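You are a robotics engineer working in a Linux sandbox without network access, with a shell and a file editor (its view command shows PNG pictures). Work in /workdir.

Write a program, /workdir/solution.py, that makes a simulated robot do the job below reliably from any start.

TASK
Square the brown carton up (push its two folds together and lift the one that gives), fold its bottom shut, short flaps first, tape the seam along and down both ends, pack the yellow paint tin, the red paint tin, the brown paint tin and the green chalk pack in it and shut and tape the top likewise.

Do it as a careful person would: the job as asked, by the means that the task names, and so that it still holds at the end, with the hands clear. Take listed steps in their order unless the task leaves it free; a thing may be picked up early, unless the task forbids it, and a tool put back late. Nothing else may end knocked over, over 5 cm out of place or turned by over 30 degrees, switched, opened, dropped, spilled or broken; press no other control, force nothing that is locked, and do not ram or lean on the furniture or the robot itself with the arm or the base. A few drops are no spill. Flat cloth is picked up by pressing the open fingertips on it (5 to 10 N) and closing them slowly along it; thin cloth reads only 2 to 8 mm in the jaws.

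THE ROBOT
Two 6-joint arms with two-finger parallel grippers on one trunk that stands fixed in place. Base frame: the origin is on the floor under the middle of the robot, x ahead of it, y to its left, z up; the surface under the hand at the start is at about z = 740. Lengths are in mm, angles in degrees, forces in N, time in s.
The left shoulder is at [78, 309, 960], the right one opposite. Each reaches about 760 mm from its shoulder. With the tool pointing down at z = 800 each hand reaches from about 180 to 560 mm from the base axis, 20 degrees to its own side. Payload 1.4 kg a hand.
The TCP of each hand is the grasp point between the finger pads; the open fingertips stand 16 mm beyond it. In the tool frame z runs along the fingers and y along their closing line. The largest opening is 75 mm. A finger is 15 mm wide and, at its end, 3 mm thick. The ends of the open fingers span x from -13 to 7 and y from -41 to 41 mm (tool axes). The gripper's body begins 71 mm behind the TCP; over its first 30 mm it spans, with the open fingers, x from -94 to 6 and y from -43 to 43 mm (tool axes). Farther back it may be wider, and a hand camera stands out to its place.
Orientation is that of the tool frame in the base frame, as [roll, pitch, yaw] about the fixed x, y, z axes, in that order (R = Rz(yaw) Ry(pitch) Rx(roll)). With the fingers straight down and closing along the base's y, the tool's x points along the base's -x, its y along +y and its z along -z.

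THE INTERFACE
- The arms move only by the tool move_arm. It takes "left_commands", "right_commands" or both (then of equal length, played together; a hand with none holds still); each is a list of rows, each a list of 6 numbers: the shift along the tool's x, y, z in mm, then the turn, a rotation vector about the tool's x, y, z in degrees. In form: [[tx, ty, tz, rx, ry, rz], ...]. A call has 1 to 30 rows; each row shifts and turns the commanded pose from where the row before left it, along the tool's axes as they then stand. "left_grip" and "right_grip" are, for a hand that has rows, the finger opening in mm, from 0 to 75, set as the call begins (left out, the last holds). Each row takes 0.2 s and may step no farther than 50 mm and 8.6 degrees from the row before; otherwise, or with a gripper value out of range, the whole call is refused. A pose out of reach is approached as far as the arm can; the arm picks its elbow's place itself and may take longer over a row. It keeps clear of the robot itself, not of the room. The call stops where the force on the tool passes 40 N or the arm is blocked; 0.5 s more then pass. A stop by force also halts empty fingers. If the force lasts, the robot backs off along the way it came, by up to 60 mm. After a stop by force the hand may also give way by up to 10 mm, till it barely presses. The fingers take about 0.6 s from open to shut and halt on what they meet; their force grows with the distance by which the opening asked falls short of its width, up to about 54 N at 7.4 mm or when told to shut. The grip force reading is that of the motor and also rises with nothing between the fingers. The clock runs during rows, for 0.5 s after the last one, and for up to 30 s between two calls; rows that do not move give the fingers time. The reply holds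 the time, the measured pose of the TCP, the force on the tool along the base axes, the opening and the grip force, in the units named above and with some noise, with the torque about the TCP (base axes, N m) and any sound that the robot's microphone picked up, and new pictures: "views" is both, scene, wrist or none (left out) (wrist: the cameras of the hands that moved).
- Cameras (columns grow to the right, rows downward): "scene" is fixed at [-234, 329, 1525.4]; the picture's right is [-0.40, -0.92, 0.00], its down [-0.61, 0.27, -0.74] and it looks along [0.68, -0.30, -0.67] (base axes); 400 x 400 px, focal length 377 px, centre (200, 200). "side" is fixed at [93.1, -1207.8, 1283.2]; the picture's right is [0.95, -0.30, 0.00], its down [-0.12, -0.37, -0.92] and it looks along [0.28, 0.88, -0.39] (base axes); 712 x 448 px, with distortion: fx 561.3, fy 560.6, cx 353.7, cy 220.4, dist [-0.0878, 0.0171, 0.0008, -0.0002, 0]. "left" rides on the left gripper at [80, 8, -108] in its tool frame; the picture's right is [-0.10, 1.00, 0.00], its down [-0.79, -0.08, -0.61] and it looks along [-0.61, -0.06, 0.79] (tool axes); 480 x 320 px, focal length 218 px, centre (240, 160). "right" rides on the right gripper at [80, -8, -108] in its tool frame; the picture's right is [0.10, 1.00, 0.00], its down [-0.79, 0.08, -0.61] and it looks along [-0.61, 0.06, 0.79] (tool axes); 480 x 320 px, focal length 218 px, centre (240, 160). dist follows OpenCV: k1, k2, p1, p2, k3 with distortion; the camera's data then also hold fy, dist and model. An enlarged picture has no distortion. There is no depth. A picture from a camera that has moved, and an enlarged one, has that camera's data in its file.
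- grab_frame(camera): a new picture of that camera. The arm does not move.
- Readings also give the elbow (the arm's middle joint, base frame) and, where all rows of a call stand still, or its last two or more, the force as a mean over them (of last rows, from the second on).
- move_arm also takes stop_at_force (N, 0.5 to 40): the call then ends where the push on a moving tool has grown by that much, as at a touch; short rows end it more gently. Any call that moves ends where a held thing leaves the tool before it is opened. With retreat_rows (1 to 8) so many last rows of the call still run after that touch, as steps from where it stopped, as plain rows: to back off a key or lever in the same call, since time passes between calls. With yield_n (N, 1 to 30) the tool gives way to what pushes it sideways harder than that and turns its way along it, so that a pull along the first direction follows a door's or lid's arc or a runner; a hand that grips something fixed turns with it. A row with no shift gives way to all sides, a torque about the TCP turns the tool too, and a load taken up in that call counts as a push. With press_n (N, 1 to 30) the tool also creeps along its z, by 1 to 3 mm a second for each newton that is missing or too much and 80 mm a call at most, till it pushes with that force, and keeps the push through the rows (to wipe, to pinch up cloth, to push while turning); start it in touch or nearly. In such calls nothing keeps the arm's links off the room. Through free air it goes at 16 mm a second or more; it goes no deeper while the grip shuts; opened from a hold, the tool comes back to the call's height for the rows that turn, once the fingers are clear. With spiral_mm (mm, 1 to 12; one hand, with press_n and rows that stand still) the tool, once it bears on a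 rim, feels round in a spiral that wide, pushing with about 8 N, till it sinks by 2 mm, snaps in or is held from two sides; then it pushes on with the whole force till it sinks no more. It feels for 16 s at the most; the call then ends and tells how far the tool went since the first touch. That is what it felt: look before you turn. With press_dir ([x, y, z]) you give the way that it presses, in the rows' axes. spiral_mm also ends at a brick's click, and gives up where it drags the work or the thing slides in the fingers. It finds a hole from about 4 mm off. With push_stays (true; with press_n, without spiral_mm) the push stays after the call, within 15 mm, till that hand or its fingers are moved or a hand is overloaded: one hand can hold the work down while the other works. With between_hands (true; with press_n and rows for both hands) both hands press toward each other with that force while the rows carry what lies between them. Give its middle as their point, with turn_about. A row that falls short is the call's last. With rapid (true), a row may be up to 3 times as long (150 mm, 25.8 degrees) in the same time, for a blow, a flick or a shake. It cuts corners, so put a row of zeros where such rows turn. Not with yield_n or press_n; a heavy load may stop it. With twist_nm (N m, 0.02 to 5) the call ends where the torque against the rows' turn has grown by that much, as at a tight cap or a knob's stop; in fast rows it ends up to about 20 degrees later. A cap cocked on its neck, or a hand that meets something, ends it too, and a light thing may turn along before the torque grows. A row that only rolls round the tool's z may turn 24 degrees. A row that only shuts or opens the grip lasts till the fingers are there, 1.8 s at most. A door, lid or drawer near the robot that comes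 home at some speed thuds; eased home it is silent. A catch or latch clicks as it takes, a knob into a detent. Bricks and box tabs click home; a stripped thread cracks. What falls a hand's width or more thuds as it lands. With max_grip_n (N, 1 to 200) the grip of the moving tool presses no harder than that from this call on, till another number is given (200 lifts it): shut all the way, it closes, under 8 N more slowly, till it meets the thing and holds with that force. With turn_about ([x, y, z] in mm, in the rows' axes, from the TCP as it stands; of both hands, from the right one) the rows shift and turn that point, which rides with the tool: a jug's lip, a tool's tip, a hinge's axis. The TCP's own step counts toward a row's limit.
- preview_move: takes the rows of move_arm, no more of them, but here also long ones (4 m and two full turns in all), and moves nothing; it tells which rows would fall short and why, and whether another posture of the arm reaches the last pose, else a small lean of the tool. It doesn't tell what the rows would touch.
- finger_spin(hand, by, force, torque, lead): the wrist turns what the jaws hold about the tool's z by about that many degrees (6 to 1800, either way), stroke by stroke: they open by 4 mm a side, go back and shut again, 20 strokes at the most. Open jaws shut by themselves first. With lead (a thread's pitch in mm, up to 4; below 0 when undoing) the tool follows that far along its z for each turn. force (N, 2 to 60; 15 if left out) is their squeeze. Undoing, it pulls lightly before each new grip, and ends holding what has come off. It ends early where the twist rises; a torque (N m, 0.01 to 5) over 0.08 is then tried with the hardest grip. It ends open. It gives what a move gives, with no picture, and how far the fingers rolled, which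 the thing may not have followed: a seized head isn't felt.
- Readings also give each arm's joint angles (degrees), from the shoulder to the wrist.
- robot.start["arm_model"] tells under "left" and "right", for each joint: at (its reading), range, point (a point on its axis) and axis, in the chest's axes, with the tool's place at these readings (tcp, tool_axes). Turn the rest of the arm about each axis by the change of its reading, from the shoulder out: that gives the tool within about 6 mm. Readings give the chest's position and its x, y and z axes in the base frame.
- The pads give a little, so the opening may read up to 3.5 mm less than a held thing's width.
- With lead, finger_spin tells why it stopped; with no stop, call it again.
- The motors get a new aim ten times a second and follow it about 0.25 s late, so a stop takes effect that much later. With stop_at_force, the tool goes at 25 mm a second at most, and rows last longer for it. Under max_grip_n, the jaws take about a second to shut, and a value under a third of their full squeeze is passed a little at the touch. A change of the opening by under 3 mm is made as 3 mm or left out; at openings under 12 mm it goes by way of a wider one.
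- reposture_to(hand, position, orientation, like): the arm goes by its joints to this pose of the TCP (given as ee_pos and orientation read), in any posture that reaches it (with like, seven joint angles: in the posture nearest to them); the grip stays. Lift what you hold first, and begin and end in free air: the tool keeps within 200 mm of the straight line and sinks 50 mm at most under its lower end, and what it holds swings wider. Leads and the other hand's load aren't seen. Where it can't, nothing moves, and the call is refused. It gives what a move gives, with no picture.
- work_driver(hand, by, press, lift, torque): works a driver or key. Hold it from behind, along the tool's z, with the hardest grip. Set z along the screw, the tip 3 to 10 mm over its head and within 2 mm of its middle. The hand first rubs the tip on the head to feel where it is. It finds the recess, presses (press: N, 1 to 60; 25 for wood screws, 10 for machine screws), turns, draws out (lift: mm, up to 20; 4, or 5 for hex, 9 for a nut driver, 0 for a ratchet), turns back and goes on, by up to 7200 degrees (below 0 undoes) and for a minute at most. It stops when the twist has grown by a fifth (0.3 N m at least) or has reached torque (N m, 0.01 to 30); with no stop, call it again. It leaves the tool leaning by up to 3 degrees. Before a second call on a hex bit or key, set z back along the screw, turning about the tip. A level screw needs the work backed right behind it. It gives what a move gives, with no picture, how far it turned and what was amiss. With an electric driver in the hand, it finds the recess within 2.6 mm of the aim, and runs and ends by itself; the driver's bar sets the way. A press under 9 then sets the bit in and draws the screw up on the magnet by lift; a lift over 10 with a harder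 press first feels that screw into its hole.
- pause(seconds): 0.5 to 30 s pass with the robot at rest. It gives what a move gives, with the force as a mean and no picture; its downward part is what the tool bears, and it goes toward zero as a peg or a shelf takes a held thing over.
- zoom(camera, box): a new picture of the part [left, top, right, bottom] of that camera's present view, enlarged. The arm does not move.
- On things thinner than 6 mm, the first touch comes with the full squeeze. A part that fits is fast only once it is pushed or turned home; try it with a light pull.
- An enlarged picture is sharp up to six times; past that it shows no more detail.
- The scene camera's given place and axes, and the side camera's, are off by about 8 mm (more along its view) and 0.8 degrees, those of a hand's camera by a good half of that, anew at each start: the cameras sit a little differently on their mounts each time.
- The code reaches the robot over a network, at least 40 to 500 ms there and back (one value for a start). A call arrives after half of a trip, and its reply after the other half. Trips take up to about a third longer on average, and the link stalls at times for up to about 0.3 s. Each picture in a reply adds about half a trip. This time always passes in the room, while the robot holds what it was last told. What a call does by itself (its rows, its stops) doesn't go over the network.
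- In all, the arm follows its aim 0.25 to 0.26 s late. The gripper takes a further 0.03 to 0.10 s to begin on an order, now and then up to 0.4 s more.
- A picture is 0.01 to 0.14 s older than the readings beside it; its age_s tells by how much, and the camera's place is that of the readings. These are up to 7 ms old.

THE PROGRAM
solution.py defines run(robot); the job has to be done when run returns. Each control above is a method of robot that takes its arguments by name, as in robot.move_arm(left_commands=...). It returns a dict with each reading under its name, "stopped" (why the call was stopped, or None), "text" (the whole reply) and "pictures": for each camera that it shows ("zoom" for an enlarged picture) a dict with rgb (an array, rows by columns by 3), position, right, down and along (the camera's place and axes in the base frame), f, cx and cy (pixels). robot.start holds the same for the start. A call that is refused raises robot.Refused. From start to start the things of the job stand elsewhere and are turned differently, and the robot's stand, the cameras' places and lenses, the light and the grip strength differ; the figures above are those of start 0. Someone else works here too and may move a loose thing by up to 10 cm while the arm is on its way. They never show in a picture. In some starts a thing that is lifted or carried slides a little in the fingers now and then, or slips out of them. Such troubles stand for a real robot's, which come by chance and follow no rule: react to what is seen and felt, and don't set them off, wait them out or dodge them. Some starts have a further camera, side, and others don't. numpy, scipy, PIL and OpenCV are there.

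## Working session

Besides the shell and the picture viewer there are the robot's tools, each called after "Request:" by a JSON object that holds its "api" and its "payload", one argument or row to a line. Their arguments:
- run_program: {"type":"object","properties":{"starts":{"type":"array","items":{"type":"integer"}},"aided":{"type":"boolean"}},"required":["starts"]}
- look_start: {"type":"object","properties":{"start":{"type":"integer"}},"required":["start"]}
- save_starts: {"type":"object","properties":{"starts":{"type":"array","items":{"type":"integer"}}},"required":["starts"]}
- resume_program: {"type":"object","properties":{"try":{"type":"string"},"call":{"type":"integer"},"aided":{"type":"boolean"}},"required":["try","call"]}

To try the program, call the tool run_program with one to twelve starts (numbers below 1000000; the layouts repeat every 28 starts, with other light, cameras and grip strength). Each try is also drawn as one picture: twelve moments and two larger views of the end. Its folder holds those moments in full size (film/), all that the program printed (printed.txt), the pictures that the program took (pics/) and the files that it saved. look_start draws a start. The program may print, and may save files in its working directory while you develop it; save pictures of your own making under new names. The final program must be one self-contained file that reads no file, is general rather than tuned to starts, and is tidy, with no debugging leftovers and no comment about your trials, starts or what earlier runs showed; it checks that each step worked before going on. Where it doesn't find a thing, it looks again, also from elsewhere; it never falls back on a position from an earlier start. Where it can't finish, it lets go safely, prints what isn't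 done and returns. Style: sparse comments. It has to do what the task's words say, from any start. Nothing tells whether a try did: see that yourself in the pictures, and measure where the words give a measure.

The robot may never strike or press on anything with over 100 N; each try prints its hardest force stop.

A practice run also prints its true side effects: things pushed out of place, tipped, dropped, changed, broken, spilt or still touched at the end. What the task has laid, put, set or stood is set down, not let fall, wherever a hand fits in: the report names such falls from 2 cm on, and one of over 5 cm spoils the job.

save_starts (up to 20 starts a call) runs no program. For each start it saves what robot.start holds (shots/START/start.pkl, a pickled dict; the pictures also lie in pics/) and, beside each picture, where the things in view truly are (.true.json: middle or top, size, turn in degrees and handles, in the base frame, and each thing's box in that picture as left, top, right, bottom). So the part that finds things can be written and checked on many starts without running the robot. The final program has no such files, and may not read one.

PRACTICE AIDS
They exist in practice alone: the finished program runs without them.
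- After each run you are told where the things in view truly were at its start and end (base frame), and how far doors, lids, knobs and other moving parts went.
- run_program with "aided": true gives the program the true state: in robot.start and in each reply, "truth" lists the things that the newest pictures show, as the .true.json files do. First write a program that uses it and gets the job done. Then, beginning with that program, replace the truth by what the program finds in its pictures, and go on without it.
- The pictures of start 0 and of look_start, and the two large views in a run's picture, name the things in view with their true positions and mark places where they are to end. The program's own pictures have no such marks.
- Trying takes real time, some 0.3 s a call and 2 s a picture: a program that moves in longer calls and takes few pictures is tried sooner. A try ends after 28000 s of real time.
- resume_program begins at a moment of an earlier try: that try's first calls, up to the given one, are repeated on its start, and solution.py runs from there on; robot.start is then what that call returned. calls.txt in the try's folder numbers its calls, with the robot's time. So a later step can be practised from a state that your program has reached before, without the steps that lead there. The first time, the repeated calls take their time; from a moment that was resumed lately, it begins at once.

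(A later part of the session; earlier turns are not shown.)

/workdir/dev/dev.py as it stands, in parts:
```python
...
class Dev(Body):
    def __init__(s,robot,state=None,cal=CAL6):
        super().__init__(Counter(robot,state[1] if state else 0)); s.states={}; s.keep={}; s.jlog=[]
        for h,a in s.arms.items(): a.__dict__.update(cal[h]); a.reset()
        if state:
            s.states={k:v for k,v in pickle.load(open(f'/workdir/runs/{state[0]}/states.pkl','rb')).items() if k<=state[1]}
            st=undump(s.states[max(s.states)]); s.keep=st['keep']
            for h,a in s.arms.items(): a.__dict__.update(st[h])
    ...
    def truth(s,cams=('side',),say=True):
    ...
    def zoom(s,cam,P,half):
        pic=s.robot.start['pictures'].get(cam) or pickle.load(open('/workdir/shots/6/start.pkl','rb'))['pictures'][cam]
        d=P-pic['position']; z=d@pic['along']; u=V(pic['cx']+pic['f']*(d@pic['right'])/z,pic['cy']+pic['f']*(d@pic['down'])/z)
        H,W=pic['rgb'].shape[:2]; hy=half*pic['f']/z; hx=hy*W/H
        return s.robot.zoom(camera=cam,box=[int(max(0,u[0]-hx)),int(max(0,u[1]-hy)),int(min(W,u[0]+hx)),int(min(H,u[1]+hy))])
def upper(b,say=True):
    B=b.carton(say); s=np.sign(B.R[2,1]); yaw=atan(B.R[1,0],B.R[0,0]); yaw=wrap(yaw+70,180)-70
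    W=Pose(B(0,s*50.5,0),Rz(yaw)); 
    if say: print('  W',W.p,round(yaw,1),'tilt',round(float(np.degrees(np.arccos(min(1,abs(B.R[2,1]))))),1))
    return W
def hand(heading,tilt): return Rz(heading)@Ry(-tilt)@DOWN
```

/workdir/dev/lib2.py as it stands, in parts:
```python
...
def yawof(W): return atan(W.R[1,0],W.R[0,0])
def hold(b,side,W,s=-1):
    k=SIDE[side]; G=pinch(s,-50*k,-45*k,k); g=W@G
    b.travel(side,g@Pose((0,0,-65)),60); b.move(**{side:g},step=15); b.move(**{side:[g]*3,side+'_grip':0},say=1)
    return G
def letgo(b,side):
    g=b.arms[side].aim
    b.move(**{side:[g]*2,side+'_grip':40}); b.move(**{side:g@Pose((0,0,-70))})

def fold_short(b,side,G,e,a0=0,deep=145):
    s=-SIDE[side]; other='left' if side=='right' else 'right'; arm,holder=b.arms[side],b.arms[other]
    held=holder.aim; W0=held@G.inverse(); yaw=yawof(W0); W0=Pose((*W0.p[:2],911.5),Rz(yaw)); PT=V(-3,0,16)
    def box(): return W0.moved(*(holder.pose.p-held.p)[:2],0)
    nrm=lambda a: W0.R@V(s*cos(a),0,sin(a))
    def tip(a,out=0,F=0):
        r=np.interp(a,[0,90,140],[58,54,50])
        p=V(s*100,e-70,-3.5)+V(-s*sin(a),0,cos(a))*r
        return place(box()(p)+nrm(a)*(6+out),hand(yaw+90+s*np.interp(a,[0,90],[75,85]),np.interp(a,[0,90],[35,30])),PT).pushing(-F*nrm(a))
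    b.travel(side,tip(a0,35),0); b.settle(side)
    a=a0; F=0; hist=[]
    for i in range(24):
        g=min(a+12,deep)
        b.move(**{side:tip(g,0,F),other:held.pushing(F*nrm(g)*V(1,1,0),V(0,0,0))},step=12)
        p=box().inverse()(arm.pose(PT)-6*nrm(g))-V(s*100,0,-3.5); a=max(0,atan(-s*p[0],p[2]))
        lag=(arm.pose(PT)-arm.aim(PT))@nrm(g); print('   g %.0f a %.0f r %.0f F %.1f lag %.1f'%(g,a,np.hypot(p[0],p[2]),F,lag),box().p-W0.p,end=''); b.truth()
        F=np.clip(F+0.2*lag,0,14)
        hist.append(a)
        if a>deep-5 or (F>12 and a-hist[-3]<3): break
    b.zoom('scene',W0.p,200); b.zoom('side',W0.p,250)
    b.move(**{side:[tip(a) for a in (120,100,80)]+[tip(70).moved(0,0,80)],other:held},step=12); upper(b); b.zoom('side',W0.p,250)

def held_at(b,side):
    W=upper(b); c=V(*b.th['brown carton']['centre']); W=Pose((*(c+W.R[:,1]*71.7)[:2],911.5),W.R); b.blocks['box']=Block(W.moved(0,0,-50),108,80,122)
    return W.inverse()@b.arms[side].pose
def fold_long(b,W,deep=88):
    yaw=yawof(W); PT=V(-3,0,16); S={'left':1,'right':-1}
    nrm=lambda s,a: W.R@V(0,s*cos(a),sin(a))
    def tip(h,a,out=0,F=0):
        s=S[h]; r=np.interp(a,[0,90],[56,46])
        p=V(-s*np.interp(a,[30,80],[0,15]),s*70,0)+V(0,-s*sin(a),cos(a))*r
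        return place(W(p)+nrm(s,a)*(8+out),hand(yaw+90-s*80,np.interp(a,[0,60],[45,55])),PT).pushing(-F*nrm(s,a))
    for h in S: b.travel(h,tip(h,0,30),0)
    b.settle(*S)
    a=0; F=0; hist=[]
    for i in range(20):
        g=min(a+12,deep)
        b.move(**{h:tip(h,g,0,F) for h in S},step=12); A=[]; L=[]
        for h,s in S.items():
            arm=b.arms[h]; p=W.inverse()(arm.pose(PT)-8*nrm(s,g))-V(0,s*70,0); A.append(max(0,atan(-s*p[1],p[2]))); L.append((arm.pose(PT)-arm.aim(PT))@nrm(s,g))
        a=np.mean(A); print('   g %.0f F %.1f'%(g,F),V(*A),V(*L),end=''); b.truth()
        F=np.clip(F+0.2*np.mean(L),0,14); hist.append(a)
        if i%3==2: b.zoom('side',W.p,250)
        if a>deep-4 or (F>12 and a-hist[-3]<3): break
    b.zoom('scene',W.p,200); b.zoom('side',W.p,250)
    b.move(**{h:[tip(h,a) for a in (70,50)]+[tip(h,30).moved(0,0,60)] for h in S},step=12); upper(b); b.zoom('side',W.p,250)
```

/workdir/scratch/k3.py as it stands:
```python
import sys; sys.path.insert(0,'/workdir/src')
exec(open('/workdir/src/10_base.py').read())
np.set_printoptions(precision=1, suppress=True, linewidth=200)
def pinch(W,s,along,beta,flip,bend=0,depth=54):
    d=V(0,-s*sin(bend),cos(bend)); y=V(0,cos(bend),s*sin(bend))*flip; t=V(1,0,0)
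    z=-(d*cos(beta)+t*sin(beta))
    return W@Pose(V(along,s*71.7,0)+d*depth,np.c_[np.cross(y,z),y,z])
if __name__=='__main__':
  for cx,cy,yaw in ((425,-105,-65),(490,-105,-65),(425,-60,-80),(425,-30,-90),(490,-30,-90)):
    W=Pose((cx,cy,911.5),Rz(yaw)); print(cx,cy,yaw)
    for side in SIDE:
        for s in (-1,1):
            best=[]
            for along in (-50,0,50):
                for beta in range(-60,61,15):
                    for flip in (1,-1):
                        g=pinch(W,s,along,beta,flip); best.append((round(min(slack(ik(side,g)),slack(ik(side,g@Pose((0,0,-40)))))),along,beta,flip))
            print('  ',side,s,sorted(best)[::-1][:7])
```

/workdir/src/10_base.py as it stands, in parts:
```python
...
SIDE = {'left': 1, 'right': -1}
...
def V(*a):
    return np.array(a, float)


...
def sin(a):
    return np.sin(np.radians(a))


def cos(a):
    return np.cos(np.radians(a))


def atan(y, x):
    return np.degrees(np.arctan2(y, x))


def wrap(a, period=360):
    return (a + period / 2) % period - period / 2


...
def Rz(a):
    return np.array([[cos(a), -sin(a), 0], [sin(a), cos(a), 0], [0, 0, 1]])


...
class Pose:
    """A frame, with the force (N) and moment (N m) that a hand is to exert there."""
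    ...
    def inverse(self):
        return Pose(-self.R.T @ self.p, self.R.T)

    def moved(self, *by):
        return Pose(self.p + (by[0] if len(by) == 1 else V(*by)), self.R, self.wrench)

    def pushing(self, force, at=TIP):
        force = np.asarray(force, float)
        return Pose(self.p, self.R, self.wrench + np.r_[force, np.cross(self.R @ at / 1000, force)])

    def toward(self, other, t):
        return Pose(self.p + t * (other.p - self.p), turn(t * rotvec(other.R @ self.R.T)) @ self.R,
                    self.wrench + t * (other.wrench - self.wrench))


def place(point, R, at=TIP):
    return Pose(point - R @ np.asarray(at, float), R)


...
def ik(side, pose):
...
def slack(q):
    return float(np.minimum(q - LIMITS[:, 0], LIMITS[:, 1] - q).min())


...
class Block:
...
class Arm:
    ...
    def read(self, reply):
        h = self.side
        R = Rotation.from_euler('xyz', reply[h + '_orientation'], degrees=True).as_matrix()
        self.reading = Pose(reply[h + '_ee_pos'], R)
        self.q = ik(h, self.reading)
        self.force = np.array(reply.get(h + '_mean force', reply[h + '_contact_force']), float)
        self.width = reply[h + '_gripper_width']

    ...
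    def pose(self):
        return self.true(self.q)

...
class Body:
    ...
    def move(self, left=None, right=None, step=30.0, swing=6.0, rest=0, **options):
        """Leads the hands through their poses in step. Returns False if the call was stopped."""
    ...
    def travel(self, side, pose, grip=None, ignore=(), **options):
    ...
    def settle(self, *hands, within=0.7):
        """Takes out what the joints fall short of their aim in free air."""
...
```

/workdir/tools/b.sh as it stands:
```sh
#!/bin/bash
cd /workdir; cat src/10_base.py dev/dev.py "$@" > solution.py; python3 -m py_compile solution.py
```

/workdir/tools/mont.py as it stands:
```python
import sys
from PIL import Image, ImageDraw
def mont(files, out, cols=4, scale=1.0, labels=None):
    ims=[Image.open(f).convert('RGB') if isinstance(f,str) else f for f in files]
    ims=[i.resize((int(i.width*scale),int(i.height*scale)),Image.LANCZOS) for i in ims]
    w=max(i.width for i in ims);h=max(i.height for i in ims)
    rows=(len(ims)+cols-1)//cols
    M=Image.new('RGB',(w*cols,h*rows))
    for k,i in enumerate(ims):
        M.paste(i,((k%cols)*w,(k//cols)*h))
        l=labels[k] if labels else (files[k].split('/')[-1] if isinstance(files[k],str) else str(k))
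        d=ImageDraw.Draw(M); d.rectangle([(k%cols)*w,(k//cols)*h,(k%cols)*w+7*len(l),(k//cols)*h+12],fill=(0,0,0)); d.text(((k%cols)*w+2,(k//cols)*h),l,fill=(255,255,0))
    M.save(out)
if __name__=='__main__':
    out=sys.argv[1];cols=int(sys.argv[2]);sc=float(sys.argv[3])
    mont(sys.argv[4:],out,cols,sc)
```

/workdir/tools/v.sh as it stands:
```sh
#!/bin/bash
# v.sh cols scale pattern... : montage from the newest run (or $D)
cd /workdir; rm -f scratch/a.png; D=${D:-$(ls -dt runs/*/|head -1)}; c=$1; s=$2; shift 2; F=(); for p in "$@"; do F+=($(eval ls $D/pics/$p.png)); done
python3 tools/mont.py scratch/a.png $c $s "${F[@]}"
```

Request:
{"api": "resume_program", "payload": {
  "try": "041_start6",
  "call": 173,
  "aided": true
}}

```text
start 6: the program ran to its end; ended at 179 s after 82 calls; force stops 0; side effects: none; picture: runs/042_start6/film.png
truly, at the start (base frame, mm): brown carton middle [420.0, -60.0, 742.0], turned -90.0 degrees; yellow paint tin middle [457.0, 199.0, 759.0], turned 2.0 degrees; brown carton inside top [375.0, -60.0, 813.0], turned -90.0 degrees; red paint tin middle [604.0, 130.0, 759.0], turned -175.0 degrees; brown paint tin middle [474.0, 302.0, 759.0], turned -159.0 degrees; green chalk pack middle [342.0, 296.0, 753.0], turned -70.0 degrees; brown carton left bottom flap middle [338.0, -30.0, 748.0], turned to 0.0 degrees (shut 90.0, open 0.0); brown carton front bottom flap middle [334.0, -60.0, 742.0], turned to 0.0 degrees (shut 90.0, open 0.0); brown carton left wall middle [420.0, -30.0, 748.0], turned to 2.0 degrees (shut 90.0, open 0.0); brown carton back bottom flap middle [334.0, -200.0, 751.0], turned to 0.0 degrees (shut 90.0, open 0.0); brown carton right bottom flap middle [338.0, -230.0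, 744.0], turned to -0.0 degrees (shut 90.0, open 0.0); brown carton back wall middle [420.0, -200.0, 751.0], turned to 178.0 degrees (shut 90.0, open 0.0); brown carton left top flap middle [502.0, -30.0, 748.0], turned to 0.0 degrees (shut 90.0, open 0.0); brown carton front top flap middle [506.0, -60.0, 742.0], turned to 0.0 degrees (shut 90.0, open 0.0); brown carton right wall middle [420.0, -230.0, 744.0], turned to 2.0 degrees (shut 90.0, open 0.0); brown carton back top flap middle [506.0, -200.0, 751.0], turned to 0.0 degrees (shut 90.0, open 0.0)
truly, at the end (base frame, mm): brown carton middle [377.0, 40.0, 861.0], turned -89.0 degrees; brown carton inside top [449.0, 41.0, 906.0], turned -89.0 degrees; red paint tin middle [604.0, 130.0, 759.0], turned -175.0 degrees; brown paint tin middle [474.0, 302.0, 759.0], turned -159.0 degrees; green chalk pack middle [342.0, 296.0, 753.0], turned -70.0 degrees; brown carton front bottom flap middle [378.0, 40.0, 948.0], turned to 0.4 degrees (shut 90.0, open 0.0); brown carton back bottom flap middle [520.0, 36.0, 948.0], turned to 1.1 degrees (shut 90.0, open 0.0); brown carton right bottom flap middle [452.0, -30.0, 919.0], turned to 71.6 degrees (shut 90.0, open 0.0); brown carton left bottom flap middle [447.0, 104.0, 914.0], turned to 80.9 degrees (shut 90.0, open 0.0); brown carton back wall middle [521.0, 36.0, 861.0], turned to 92.6 degrees (shut 90.0, open 0.0); brown carton right wall middle [451.0, -64.0, 861.0], turned to 87.4 degrees (shut 90.0, open 0.0); brown carton left wall middle [448.0, 140.0, 861.0], turned to 87.4 degrees (shut 90.0, open 0.0); brown carton front top flap middle [378.0, 40.0, 775.0], turned to 1.4 degrees (shut 90.0, open 0.0); brown carton back top flap middle [520.0, 36.0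, 775.0], turned to 0.8 degrees (shut 90.0, open 0.0); brown carton right top flap middle [451.0, -64.0, 779.0], turned to -0.0 degrees (shut 90.0, open 0.0); brown carton left top flap middle [448.0, 140.0, 779.0], turned to -0.0 degrees (shut 90.0, open 0.0)
truly, parts that move: brown carton left bottom flap turns from 90 (shut) to 0 (open) degrees: 0 at the start, 0 to 154.2 on the way, 80.9 at the end; brown carton front bottom flap turns from 90 (shut) to 0 (open) degrees: 0 at the start, -1.5 to 10.4 on the way, 0.4 at the end; brown carton left wall turns from 90 (shut) to 0 (open) degrees: 2 at the start, 2 to 92.9 on the way, 87.4 at the end; brown carton back bottom flap turns from 90 (shut) to 0 (open) degrees: 0 at the start, -8.6 to 9.3 on the way, 1.1 at the end; brown carton right bottom flap turns from 90 (shut) to 0 (open) degrees: -0 at the start, -0 to 131 on the way, 71.6 at the end; brown carton back wall turns from 90 (shut) to 0 (open) degrees: 178 at the start, 87.1 to 178 on the way, 92.6 at the end; brown carton left top flap turns from 90 (shut) to 0 (open) degrees: 0 at the start, 0 to 0 on the way, -0 at the end; brown carton front top flap turns from 90 (shut) to 0 (open) degrees: 0 at the start, -1.7 to 1.5 on the way, 1.4 at the end
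 0. ]  T 196 brown[354, 16, 861]y-90t90 kb=-9 lb=25 rb=72 th=85
   g 38 a 38 r 54 F 4.3 lag 0.3 [-1.4  1.1  0. ]  T 198 brown[354, 16, 861]y-90t90 kb=-9 lb=36 rb=72 th=85
   g 50 a 42 r 53 F 4.3 lag 6.9 [-1.2  0.9  0. ]  T 200 brown[355, 16, 861]y-90t90 kb=-9 lb=40 rb=72 th=85
   g 54 a 46 r 53 F 5.7 lag 7.7 [-0.5  1.   0. ]  T 202 brown[356, 16, 861]y-90t90 kb=-8 lb=43 rb=72 th=85
   g 58 a 49 r 53 F 7.3 lag 7.9 [-0.3  1.1  0. ]  T 204 brown[356, 15, 861]y-90t90 kb=-8 lb=46 rb=72 th=85
   g 61 a 53 r 52 F 8.8 lag 7.5 [-0.   1.2  0. ]  T 206 brown[357, 15, 861]y-90t90 kb=-8 lb=49 rb=72 th=85
   g 65 a 59 r 52 F 10.3 lag 5.8 [0.3 1.1 0. ]  T 208 brown[357, 15, 861]y-91t90 kb=-8 kt=3 lb=54 rb=72 th=86
   g 71 a 65 r 52 F 11.5 lag 4.9 [0.7 0.6 0. ]  T 210 brown[358, 15, 861]y-91t90 kb=-8 kt=4 lb=60 rb=72 th=86
   g 77 a 73 r 51 F 12.5 lag 4.0 [0.6 0.4 0. ]  T 212 brown[358, 15, 861]y-92t90 kb=-8 kt=5 lb=69 rb=72 th=87
   g 85 a 116 r 53 F 13.3 lag -27.4 [-0.8  0.1  0. ]  T 214 brown[355, 15, 861]y-91t90 kb=-8 lb=116 rb=72 th=87
   g 128 a 166 r 57 F 7.8 lag -34.2 [ 1.2 -2.3  0. ]  T 216 brown[355, 16, 861]y-90t90 kb=-8 lb=154 rb=72 th=93
  T 221 brown[355, 16, 861]y-90t90 kb=-8 lb=82 rb=72 th=88
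  W [427.5  14.  911.5] -89.7 tilt 0.0
  T 226 brown[355, 16, 861]y-90t90 kb=-8 lb=82 rb=72 th=88
  W [427.5  14.  911.5] -89.7 tilt 0.0
  LIMIT 227 left [  0.7  23.   51.   38.   64.   54.  -45. ]
  LIMIT 229 left [  0.7  23.   51.   38.   64.   54.  -45. ]
  LIMIT 230 left [  0.7  23.   51.   38.   64.   54.  -45. ]
  LIMIT 231 left [  0.7  23.   51.   38.   64.   54.  -45. ]
  LIMIT 232 left [  0.7  23.   51.   38.   64.   54.  -45. ]
  LIMIT 233 left [  0.7  23.   51.   38.   64.   54.  -45. ]
   g 12 F 0.0 [2.2 7. ] [9.9 4.7]  T 235 brown[346, 16, 861]y-89t90 fb=5 lb=82 rb=72 th=88
   g 17 F 1.5 [ 8.3 11.7] [8.4 4.5]  T 237 brown[347, 15, 861]y-89t90 fb=8 kb=4 lb=82 rb=72 th=88
   g 22 F 2.8 [12.8 15.9] [9.2 5.6]  T 239 brown[348, 14, 861]y-90t90 fb=10 kb=8 lb=82 rb=72 th=90
   g 26 F 4.2 [13.5 16.2] [12.6  8.8]  T 242 brown[348, 14, 861]y-90t90 fb=10 kb=9 lb=82 rb=72 th=90
   g 27 F 6.4 [15.2 17.1] [11.3  8.4]  T 244 brown[348, 14, 861]y-90t90 fb=10 kb=9 lb=82 rb=72 th=90
   g 28 F 8.3 [15.8 18.4] [11.7  8.4]  T 246 brown[348, 14, 861]y-90t90 fb=10 kb=9 lb=82 rb=72 th=90
   g 29 F 10.3 [16.6 18.9] [11.9  8.7]  T 249 brown[348, 14, 861]y-90t90 fb=10 kb=9 lb=82 rb=72 th=90
  T 254 brown[377, 40, 861]y-89t90 lb=81 rb=72 th=87
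  W [449.5  38.  911.5] -89.2 tilt 0.0
```

```bash
cd /workdir; tools/v.sh 4 0.7 '*zoom'; head -20 $(ls -dt runs/*/|head -1)/printed.txt
```

```text
  T 177 brown[361, 16, 861]y-89t90 kb=-8 rb=72 th=87
  W [432.5  13.  911.5] -89.2 tilt 0.0
  181 r p [360.5 -37.7 963.5] err [-1.   0.3 -2. ] rot [-0.1  0.1  0.2] F [ 1.3 -0.9  1.9] w 2.5
  T 183 brown[355, 16, 861]y-89t89 kb=-8 rb=72 th=87
  W [425.4  13.  913.5] -89.2 tilt 1.2
   g 12 a 4 r 55 F 0.0 lag 7.3 [-0.8  0.4  0. ]  T 190 brown[355, 16, 861]y-89t89 kb=-8 lb=8 rb=72 th=85
   g 16 a 10 r 54 F 1.5 lag 6.2 [-1.1  0.7  0. ]  T 192 brown[355, 16, 861]y-90t90 kb=-8 lb=12 rb=72 th=85
   g 22 a 18 r 55 F 2.7 lag 4.5 [-1.5  1.1  0. ]  T 194 brown[354, 16, 861]y-90t90 kb=-8 lb=18 rb=72 th=85
   g 30 a 26 r 54 F 3.6 lag 3.4 [-1.4  1.1  0. ]  T 196 brown[354, 16, 861]y-90t90 kb=-9 lb=25 rb=72 th=85
   g 38 a 38 r 54 F 4.3 lag 0.3 [-1.4  1.1  0. ]  T 198 brown[354, 16, 861]y-90t90 kb=-9 lb=36 rb=72 th=85
   g 50 a 42 r 53 F 4.3 lag 6.9 [-1.2  0.9  0. ]  T 200 brown[355, 16, 861]y-90t90 kb=-9 lb=40 rb=72 th=85
   g 54 a 46 r 53 F 5.7 lag 7.7 [-0.5  1.   0. ]  T 202 brown[356, 16, 861]y-90t90 kb=-8 lb=43 rb=72 th=85
   g 58 a 49 r 53 F 7.3 lag 7.9 [-0.3  1.1  0. ]  T 204 brown[356, 15, 861]y-90t90 kb=-8 lb=46 rb=72 th=85
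   g 61 a 53 r 52 F 8.8 lag 7.5 [-0.   1.2  0. ]  T 206 brown[357, 15, 861]y-90t90 kb=-8 lb=49 rb=72 th=85
   g 65 a 59 r 52 F 10.3 lag 5.8 [0.3 1.1 0. ]  T 208 brown[357, 15, 861]y-91t90 kb=-8 kt=3 lb=54 rb=72 th=86
   g 71 a 65 r 52 F 11.5 lag 4.9 [0.7 0.6 0. ]  T 210 brown[358, 15, 861]y-91t90 kb=-8 kt=4 lb=60 rb=72 th=86
   g 77 a 73 r 51 F 12.5 lag 4.0 [0.6 0.4 0. ]  T 212 brown[358, 15, 861]y-92t90 kb=-8 kt=5 lb=69 rb=72 th=87
   g 85 a 116 r 53 F 13.3 lag -27.4 [-0.8  0.1  0. ]  T 214 brown[355, 15, 861]y-91t90 kb=-8 lb=116 rb=72 th=87
   g 128 a 166 r 57 F 7.8 lag -34.2 [ 1.2 -2.3  0. ]  T 216 brown[355, 16, 861]y-90t90 kb=-8 lb=154 rb=72 th=93
  T 221 brown[355, 16, 861]y-90t90 kb=-8 lb=82 rb=72 th=88
```

View /workdir/scratch/a.png

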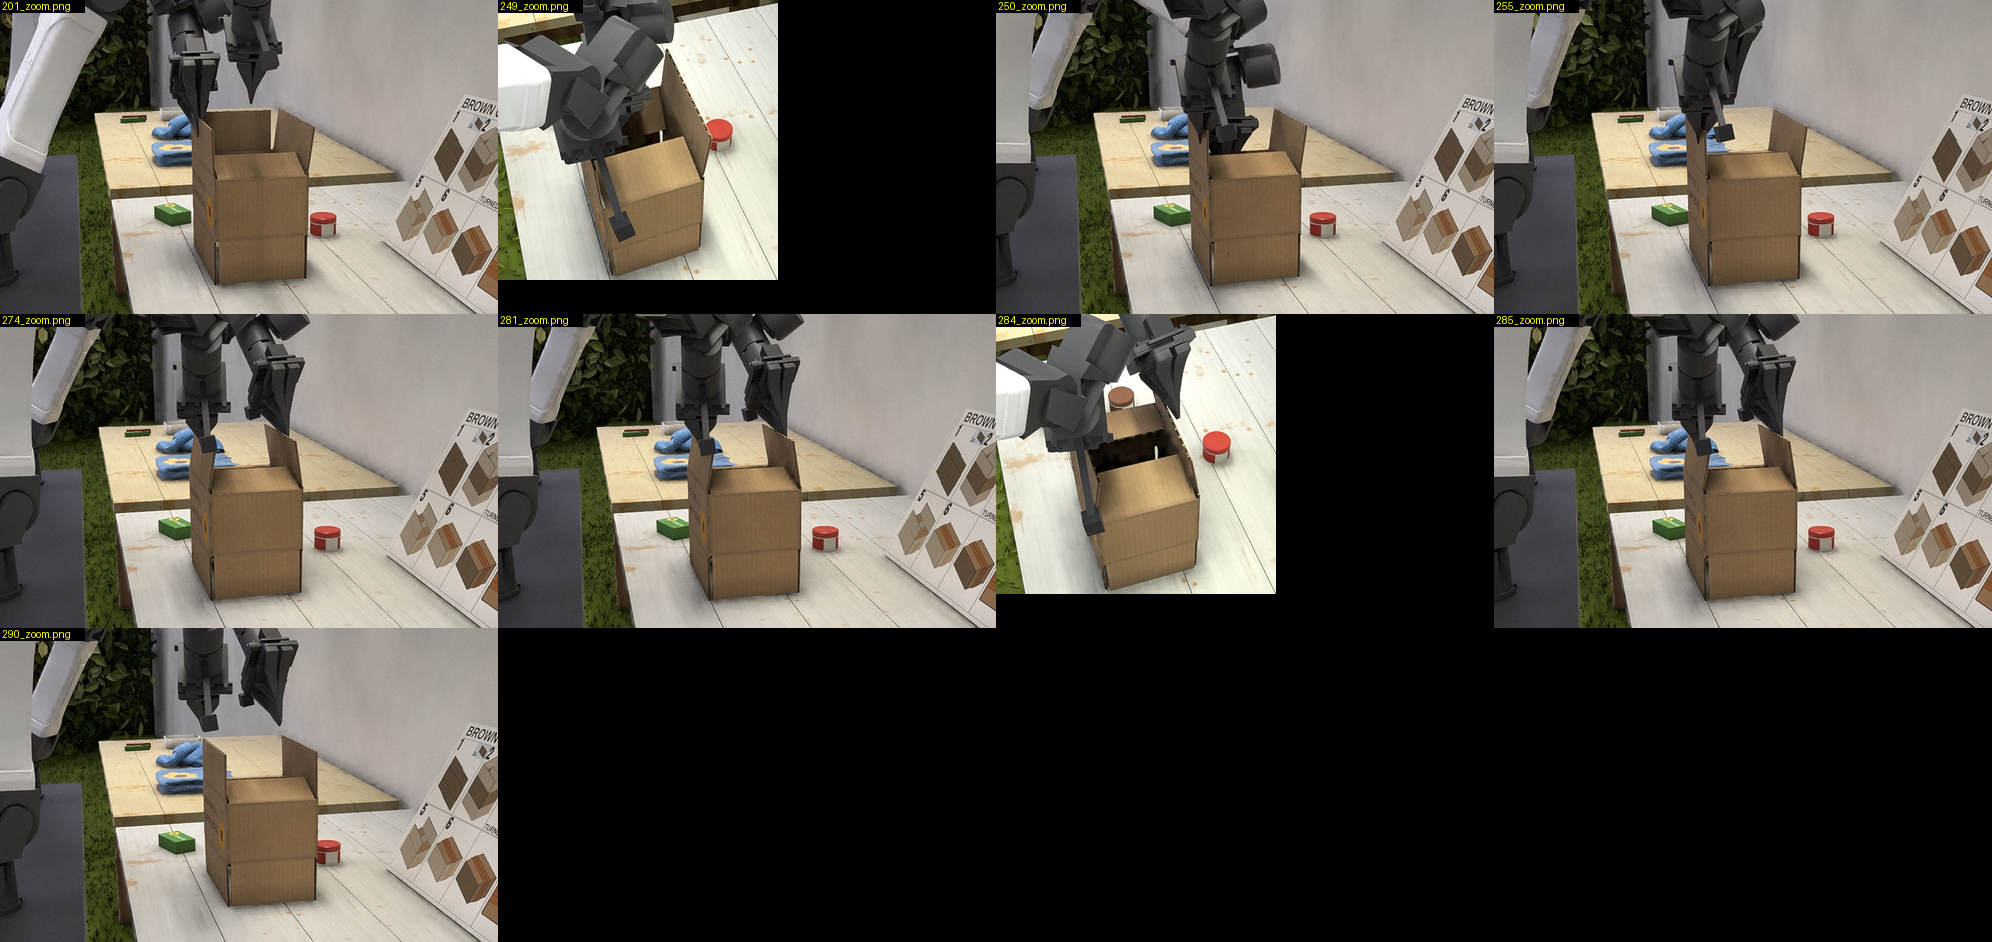

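```bash
cd /workdir; cat > scratch/k4.py <<'EOF'
exec(open('/workdir/scratch/k3.py').read().split("if __name__")[0])
for cx,cy,yaw in ((425,0,-90),(490,0,-90),(425,-60,-75),(400,0,-90)):
  for z in (911.5,844.5):
    W=Pose((cx,cy,z),Rz(yaw)); print(cx,cy,yaw,z)
    for s in (-1,1):
        best=[]
        for along in (-70,-50,0):
            for beta in (-70,-60,-45,-30):
                for flip in (1,):
                    best.append(([round(slack(ik('left',pinch(W,s,along,beta,flip,a)))) for a in (-15,0,30,45,60,70)],along,beta))
        print('  ',s,sorted(best,key=lambda x:-min(x[0][1:5]))[:3])
EOF
python3 scratch/k4.py
```

```text
425 0 -90 911.5
   -1 [([32, 26, 16, 12, 8, -9], -50, -70), ([39, 32, 19, 14, 8, 5], 0, -70), ([29, 24, 16, 12, -2, -21], -70, -70)]
   1 [([0, 34, 47, 51, 40, 26], 0, -60), ([3, 32, 41, 46, 34, 25], -50, -60), ([2, 31, 39, 43, 33, 25], -70, -60)]
425 0 -90 844.5
   -1 [([39, 40, 25, 19, 10, -20], 0, -60), ([29, 24, 16, 12, 9, -12], -70, -70), ([29, 26, 16, 12, 8, 0], -50, -70)]
   1 [([-12, 35, 54, 42, 32, 11], -50, -45), ([-7, 37, 51, 40, 29, 10], -70, -45), ([-36, 29, 59, 49, 34, 16], 0, -45)]
490 0 -90 911.5
   -1 [([35, 29, 18, 13, 4, -38], 0, -70), ([29, 24, 16, 12, -37, -89], -50, -70), ([26, 22, 15, 1, -53, -100], -70, -70)]
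   1 [([-58, 16, 28, 31, 33, 31], -50, -70), ([-52, 16, 33, 37, 40, 31], 0, -70), ([-64, 15, 26, 28, 30, 31], -70, -70)]
490 0 -90 844.5
   -1 [([35, 29, 18, 13, 8, -29], 0, -70), ([29, 24, 16, 12, -19, -77], -50, -70), ([26, 22, 15, 12, -35, -90], -70, -70)]
   1 [([-25, 24, 33, 37, 31, 19], 0, -70), ([-31, 21, 28, 31, 31, 18], -50, -70), ([-36, 20, 26, 28, 30, 18], -70, -70)]
425 -60 -75 911.5
   -1 [([46, 52, 40, 32, 25, 22], 0, -70), ([36, 42, 35, 27, 21, 17], -50, -70), ([55, 62, 39, 29, 20, 15], 0, -60)]
   1 [([32, 47, 65, 55, 42, 28], 0, -60), ([19, 42, 63, 49, 39, 33], -70, -45), ([13, 38, 67, 54, 43, 34], -50, -45)]
425 -60 -75 844.5
   -1 [([40, 45, 40, 32, 25, 22], 0, -70), ([29, 36, 35, 27, 21, 17], -50, -70), ([47, 54, 39, 29, 20, 15], 0, -60)]
   1 [([12, 37, 68, 59, 42, 27], 0, -45), ([28, 49, 58, 47, 36, 19], -50, -45), ([2, 35, 67, 54, 45, 31], -70, -30)]
400 0 -90 911.5
   -1 [([43, 42, 26, 19, 10, -11], 0, -60), ([35, 34, 20, 14, 9, 5], 0, -70), ([32, 27, 17, 12, 8, 3], -50, -70)]
   1 [([19, 35, 48, 45, 35, 23], 0, -60), ([-16, 31, 55, 44, 30, 24], -50, -45), ([21, 32, 42, 40, 29, 22], -50, -60)]
400 0 -90 844.5
   -1 [([34, 42, 26, 19, 13, -1], 0, -60), ([23, 25, 16, 12, 9, -2], -70, -70), ([28, 34, 20, 14, 9, 5], 0, -70)]
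   1 [([5, 40, 58, 44, 32, 13], 0, -45), ([-30, 32, 58, 43, 31, 16], -50, -30), ([-16, 32, 56, 40, 28, 14], -70, -30)]
```

```bash
cd /workdir; python3 - <<'EOF'
s=open('dev/lib2.py').read()
s=s.replace("def hold(b,side,W,s=-1):","def hold(b,side,W,s=-1,beta=45):").replace("-45*k","-beta*k")
s=s.replace("np.interp(a,[0,60],[45,55])","np.interp(a,[0,60],[50,55])").replace("def fold_long(b,W,deep=88):","def fold_long(b,W,a0=0,deep=88):").replace("tip(h,0,30),0)","tip(h,a0,30),0)").replace("    a=0; F=0; hist=[]\n    for i in range(20)","    a=a0; F=0; hist=[]\n    for i in range(20)").replace("(70,50)]+[tip(h,30).moved(0,0,60)]","(70,55,45)]+[tip(h,45,20).moved(0,0,40)]")
open('dev/lib2.py','w').write(s)
EOF
cat > dev/g3.py <<'EOF'
def run(robot):
    b=Dev(robot,('042_start6',255))
    W=upper(b); b.blocks['box']=Block(W.moved(0,0,-50),108,80,122)
    b.travel('right',Pose((330,-300,1000),hand(20,30)))
    G=hold(b,'left',W,1,62)
    W2=Pose((425,0,911.5),Rz(-90))
    b.move(left=[W.toward(W2,t)@G for t in np.linspace(0,1,4)],step=15); b.settle('left')
    W=upper(b); b.blocks['box']=Block(W.moved(0,0,-50),108,80,122)
    t=lambda z: place(W(55,-25,z),hand(85,30),V(-3,0,16))
    b.travel('right',t(60)); b.move(right=t(-4).pushing(V(0,0,-2)),step=15,say=1,tr=1)
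    for a in (15,30,45,60):
        b.move(left=W2@pinch(1,-50,-62,1,a),step=10,swing=4,say=1); upper(b); b.zoom('side',W.p,250)
    b.move(right=t(80),tr=1)
    b.move(left=W2@pinch(1,-50,-62,1,35),step=10,swing=4,say=1)
    b.move(left=[b.left.aim]*2,left_grip=16); b.move(left=b.left.aim@Pose((0,0,-70)),tr=1)
    W=upper(b); b.blocks['box']=Block(W.moved(0,0,-50),108,80,122);  b.zoom('side',W.p,250)
EOF
tools/b.sh dev/lib2.py dev/g3.py
```

```text
(no output)
```

Request:
{"api": "resume_program", "payload": {
  "try": "042_start6",
  "call": 255,
  "aided": true
}}

```text
start 6: the program ran to its end; ended at 212 s after 42 calls; force stops 0; side effects: none; picture: runs/043_start6/film.png
truly, at the start (base frame, mm): brown carton middle [420.0, -60.0, 742.0], turned -90.0 degrees; yellow paint tin middle [457.0, 199.0, 759.0], turned 2.0 degrees; brown carton inside top [375.0, -60.0, 813.0], turned -90.0 degrees; red paint tin middle [604.0, 130.0, 759.0], turned -175.0 degrees; brown paint tin middle [474.0, 302.0, 759.0], turned -159.0 degrees; green chalk pack middle [342.0, 296.0, 753.0], turned -70.0 degrees; brown carton left bottom flap middle [338.0, -30.0, 748.0], turned to 0.0 degrees (shut 90.0, open 0.0); brown carton front bottom flap middle [334.0, -60.0, 742.0], turned to 0.0 degrees (shut 90.0, open 0.0); brown carton left wall middle [420.0, -30.0, 748.0], turned to 2.0 degrees (shut 90.0, open 0.0); brown carton back bottom flap middle [334.0, -200.0, 751.0], turned to 0.0 degrees (shut 90.0, open 0.0); brown carton right bottom flap middle [338.0, -230.0, 744.0], turned to -0.0 degrees (shut 90.0, open 0.0); brown carton back wall middle [420.0, -200.0, 751.0], turned to 178.0 degrees (shut 90.0, open 0.0); brown carton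 left top flap middle [502.0, -30.0, 748.0], turned to 0.0 degrees (shut 90.0, open 0.0); brown carton front top flap middle [506.0, -60.0, 742.0], turned to 0.0 degrees (shut 90.0, open 0.0); brown carton right wall middle [420.0, -230.0, 744.0], turned to 2.0 degrees (shut 90.0, open 0.0); brown carton back top flap middle [506.0, -200.0, 751.0], turned to 0.0 degrees (shut 90.0, open 0.0)
truly, at the end (base frame, mm): brown carton middle [349.0, 2.0, 860.0], turned -85.0 degrees; brown carton inside top [420.0, 8.0, 905.0], turned -85.0 degrees; red paint tin middle [604.0, 130.0, 759.0], turned -175.0 degrees; green chalk pack middle [342.0, 296.0, 753.0], turned -70.0 degrees; brown carton left bottom flap middle [413.0, 71.0, 913.0], turned to 81.4 degrees (shut 90.0, open 0.0); brown carton front bottom flap middle [347.0, 2.0, 947.0], turned to -1.3 degrees (shut 90.0, open 0.0); brown carton right bottom flap middle [426.0, -61.0, 909.0], turned to 87.1 degrees (shut 90.0, open 0.0); brown carton back bottom flap middle [477.0, 7.0, 945.0], turned to 24.0 degrees (shut 90.0, open 0.0); brown carton left wall middle [412.0, 107.0, 861.0], turned to 87.9 degrees (shut 90.0, open 0.0); brown carton right wall middle [429.0, -96.0, 861.0], turned to 87.9 degrees (shut 90.0, open 0.0); brown carton back wall middle [492.0, 9.0, 861.0], turned to 92.1 degrees (shut 90.0, open 0.0); brown carton left top flap middle [413.0, 107.0, 778.0], turned to -0.0 degrees (shut 90.0, open 0.0); brown carton right top flap middle [429.0, -96.0, 778.0], turned to -0.0 degrees (shut 90.0, open 0.0); brown carton back top flap middle [492.0, 9.0, 775.0], turned to 0.7 degrees (shut 90.0, open 0.0); brown carton front top flap middle [341.0, 1.0, 775.0], turned to -12.7 degrees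 (shut 90.0, open 0.0); carton leaflet middle [789.0, -150.0, 873.0], turned -90.0 degrees
truly, parts that move: brown carton left bottom flap turns from 90 (shut) to 0 (open) degrees: 0 at the start, 0 to 154.2 on the way, 81.4 at the end; brown carton front bottom flap turns from 90 (shut) to 0 (open) degrees: 0 at the start, -2.5 to 10.4 on the way, -1.3 at the end; brown carton left wall turns from 90 (shut) to 0 (open) degrees: 2 at the start, 2 to 92.9 on the way, 87.9 at the end; brown carton back bottom flap turns from 90 (shut) to 0 (open) degrees: 0 at the start, -8.6 to 47.7 on the way, 24 at the end; brown carton right bottom flap turns from 90 (shut) to 0 (open) degrees: -0 at the start, -0 to 93.6 on the way, 87.1 at the end; brown carton back wall turns from 90 (shut) to 0 (open) degrees: 178 at the start, 87.1 to 178 on the way, 92.1 at the end; brown carton left top flap turns from 90 (shut) to 0 (open) degrees: 0 at the start, 0 to 0 on the way, -0 at the end; brown carton front top flap turns from 90 (shut) to 0 (open) degrees: 0 at the start, -32.9 to 1.5 on the way, -12.7 at the end
  T 257 brown[377, 40, 861]y-89t90 lb=81 rb=72 th=87
  W [449.5  38.  911.5] -89.2 tilt 0.0
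  261 l p [518.1  85.8 961.7] err [-2.3 -3.3 -3.8] rot [-0.2  0.5 -0.4] F [ 3.9  0.5 -0. ] w 2.5
  T 269 brown[352, 6, 862]y-90t89 lb=81 rb=72 th=87
  W [424.1   3.2 913. ] -89.7 tilt 0.5
  271 r p [394.7 -63.  922.5] err [-3.8 -0.6  1.1] rot [-0.1  0.7  0.6] F [3.6 0.7 8.1] w 0.0
  T 272 brown[353, 6, 862]y-90t89 lb=81 rb=90 th=87
  273 l p [482.8  51.8 962.6] err [ 0.   1.8 -1.1] rot [-0.1  1.   0.7] F [ 4.2 -0.2 -0.7] w 2.5
  T 275 brown[352, 7, 862]y-89t89 kb=13 lb=81 rb=90 th=87
  W [422.8   5.  913.5] -89.2 tilt 0.8
  277 l p [469.9  52.1 959.3] err [0.2 2.1 1. ] rot [-0.3  1.1  1. ] F [5.5 0.6 1.8] w 2.5
  T 279 brown[351, 7, 861]y-89t88 kb=27 lb=81 rb=91 th=87
  W [421.6   5.  913.5] -89.4 tilt 1.6
  281 l p [459.7  52.3 952.3] err [1.2 2.3 2.6] rot [-0.6  1.3  1.2] F [ 5.5 -1.1  3.5] w 2.5
  T 283 brown[351, 7, 861]y-89t88 kb=42 lb=83 rb=91 th=87
  W [422.1   5.  913.5] -89.2 tilt 1.6
  285 l p [455.   50.7 960.6] err [ 5.1  0.7 22.1] rot [-2.6 -0.4  1.1] F [ 0.4  3.9 11.4] w 2.9
  T 287 brown[368, 7, 857]y-90t78 ft=-32 kb=48 lb=84 rb=94 th=87
  W [426.9   3.9 921.4] -89.7 tilt 12.1
  T 290 brown[368, 7, 856]y-90t78 ft=-33 kb=48 lb=84 rb=94 th=87
  291 l p [469.9  51.8 961.4] err [4.2 1.8 5.6] rot [-0.6 -1.2  0.7] F [-5.4  1.  -0.9] w 2.5
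  T 294 brown[349, 2, 860]y-85t90 ft=-13 kb=24 lb=81 rb=87 th=88
  T 296 brown[349, 2, 860]y-85t90 ft=-13 kb=24 lb=81 rb=87 th=88
  W [420.1   5.5 911.5] -85.2 tilt 0.4
```

```bash
cd /workdir; tools/v.sh 3 0.7 '*zoom'
```

```text
(no output)
```

View /workdir/scratch/a.png

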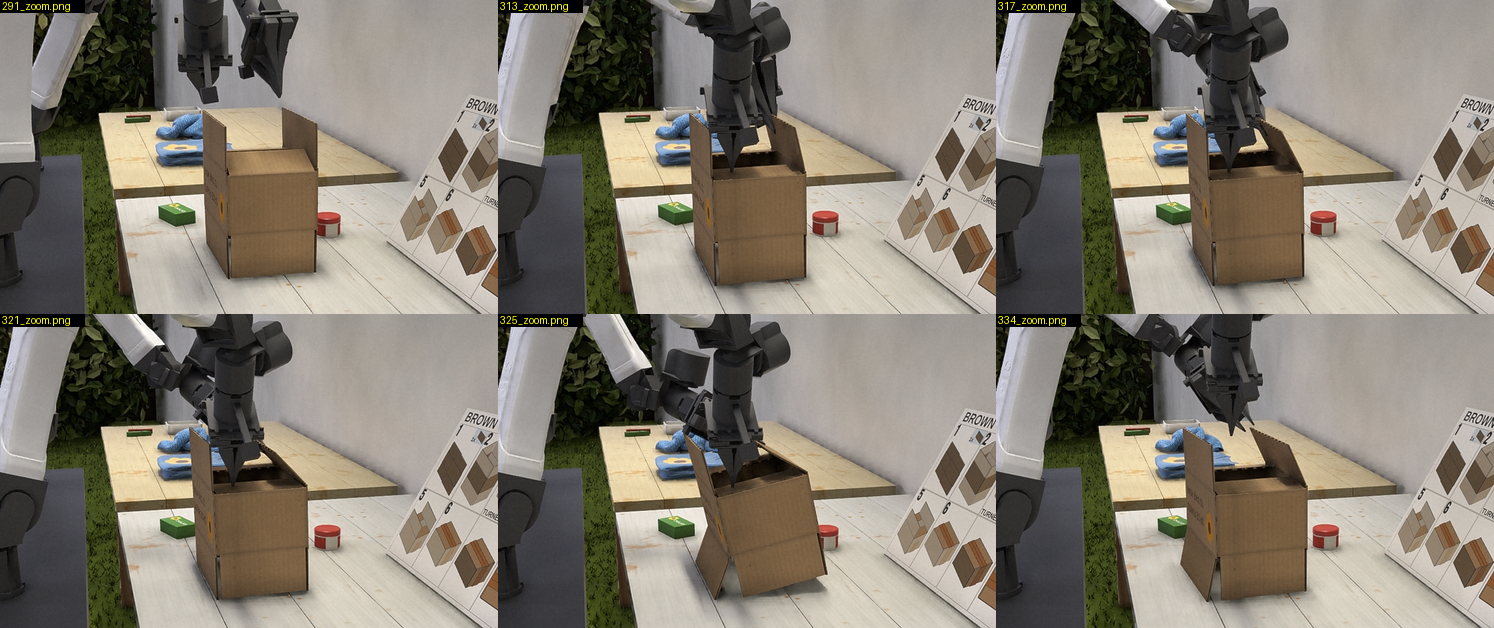

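```bash
cd /workdir; python3 - <<'EOF'
s=open('dev/lib2.py').read()
i=s.index('def fold_short'); j=s.index('def held_at')
s=s[:i]+'''
def fold_short(b,side,G,e,a0=0,deep=168):
    s=-SIDE[side]; other='left' if side=='right' else 'right'; arm,holder=b.arms[side],b.arms[other]
    held=holder.aim; W0=held@G.inverse(); yaw=yawof(W0); W0=Pose((*W0.p[:2],b.top),Rz(yaw)); PT=V(-3,0,16)
    def box(): return W0.moved(*(holder.pose.p-held.p)[:2],0)
    nrm=lambda a: W0.R@V(s*cos(a),0,sin(a))
    rot=lambda a: hand(yaw+90+s*np.interp(a,[0,60],[78,88]),np.interp(a,[0,90,130,165],[35,30,20,5]))
    off=lambda a: nrm(a)*(3.5+10*abs(nrm(a)@rot(a)[:,0]))
    def tip(a,out=0,F=0):
        r=np.interp(a,[0,90,140],[58,54,50])
        p=V(s*100,e,-3.5)+V(-s*sin(a),0,cos(a))*r
        return place(box()(p)+off(a)+nrm(a)*out,rot(a),PT).pushing(-F*nrm(a))
    b.travel(side,tip(a0,30),0); b.settle(side)
    a=a0; F=2.5; hist=[]
    for i in range(20):
        g=min(a+20,deep)
        b.move(**{side:tip(g,0,F),other:held.pushing(F*nrm(g)*V(1,1,0),V(0,0,0))},step=12)
        p=box().inverse()(arm.pose(PT)-off(g))-V(s*100,0,-3.5); a=wrap(atan(-s*p[0],p[2])-90)+90
        lag=(arm.pose(PT)-arm.aim(PT))@nrm(g); print('   g %.0f a %.0f r %.0f F %.1f lag %.1f'%(g,a,np.hypot(p[0],p[2]),F,lag),box().p-W0.p,end=''); b.truth()
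        F=np.clip(F+0.2*lag,0,12)
        hist.append(a)
        if a>deep-4 or (F>11 and a-hist[-3]<3): break
    b.zoom('side',W0.p,250)
    b.move(**{side:[tip(a) for a in (150,135,120,100,85)]+[tip(85).moved(0,0,90)],other:held},step=15); upper(b); b.zoom('side',W0.p,250)

'''+s[j:]
s=s.replace("def held_at(b,side):","def held_at(b,side,s=-1):").replace("c=V(*b.th['brown carton']['centre']); W=Pose((*(c+W.R[:,1]*71.7)[:2],911.5),W.R)","c=V(*b.th['brown carton' if s<0 else 'back wall']['centre']); W=Pose((*(c-s*W.R[:,1]*71.7)[:2],b.top),W.R)")
open('dev/lib2.py','w').write(s)
s=open('dev/dev.py').read()
s=s.replace("s.jlog=[]","s.jlog=[]; s.top=911.5",1)
open('dev/dev.py','w').write(s)
EOF
cat > dev/g3.py <<'EOF'
def run(robot):
    b=Dev(robot,('043_start6',269))
    G=held_at(b,'left',1); b.left.aim=b.left.pose
    fold_short(b,'right',G,0,65,160)
    letgo(b,'left'); W=upper(b); b.blocks['box']=Block(W.moved(0,0,-50),108,80,122)
    fold_long(b,W)
EOF
tools/b.sh dev/lib2.py dev/g3.py
```

```text
(no output)
```

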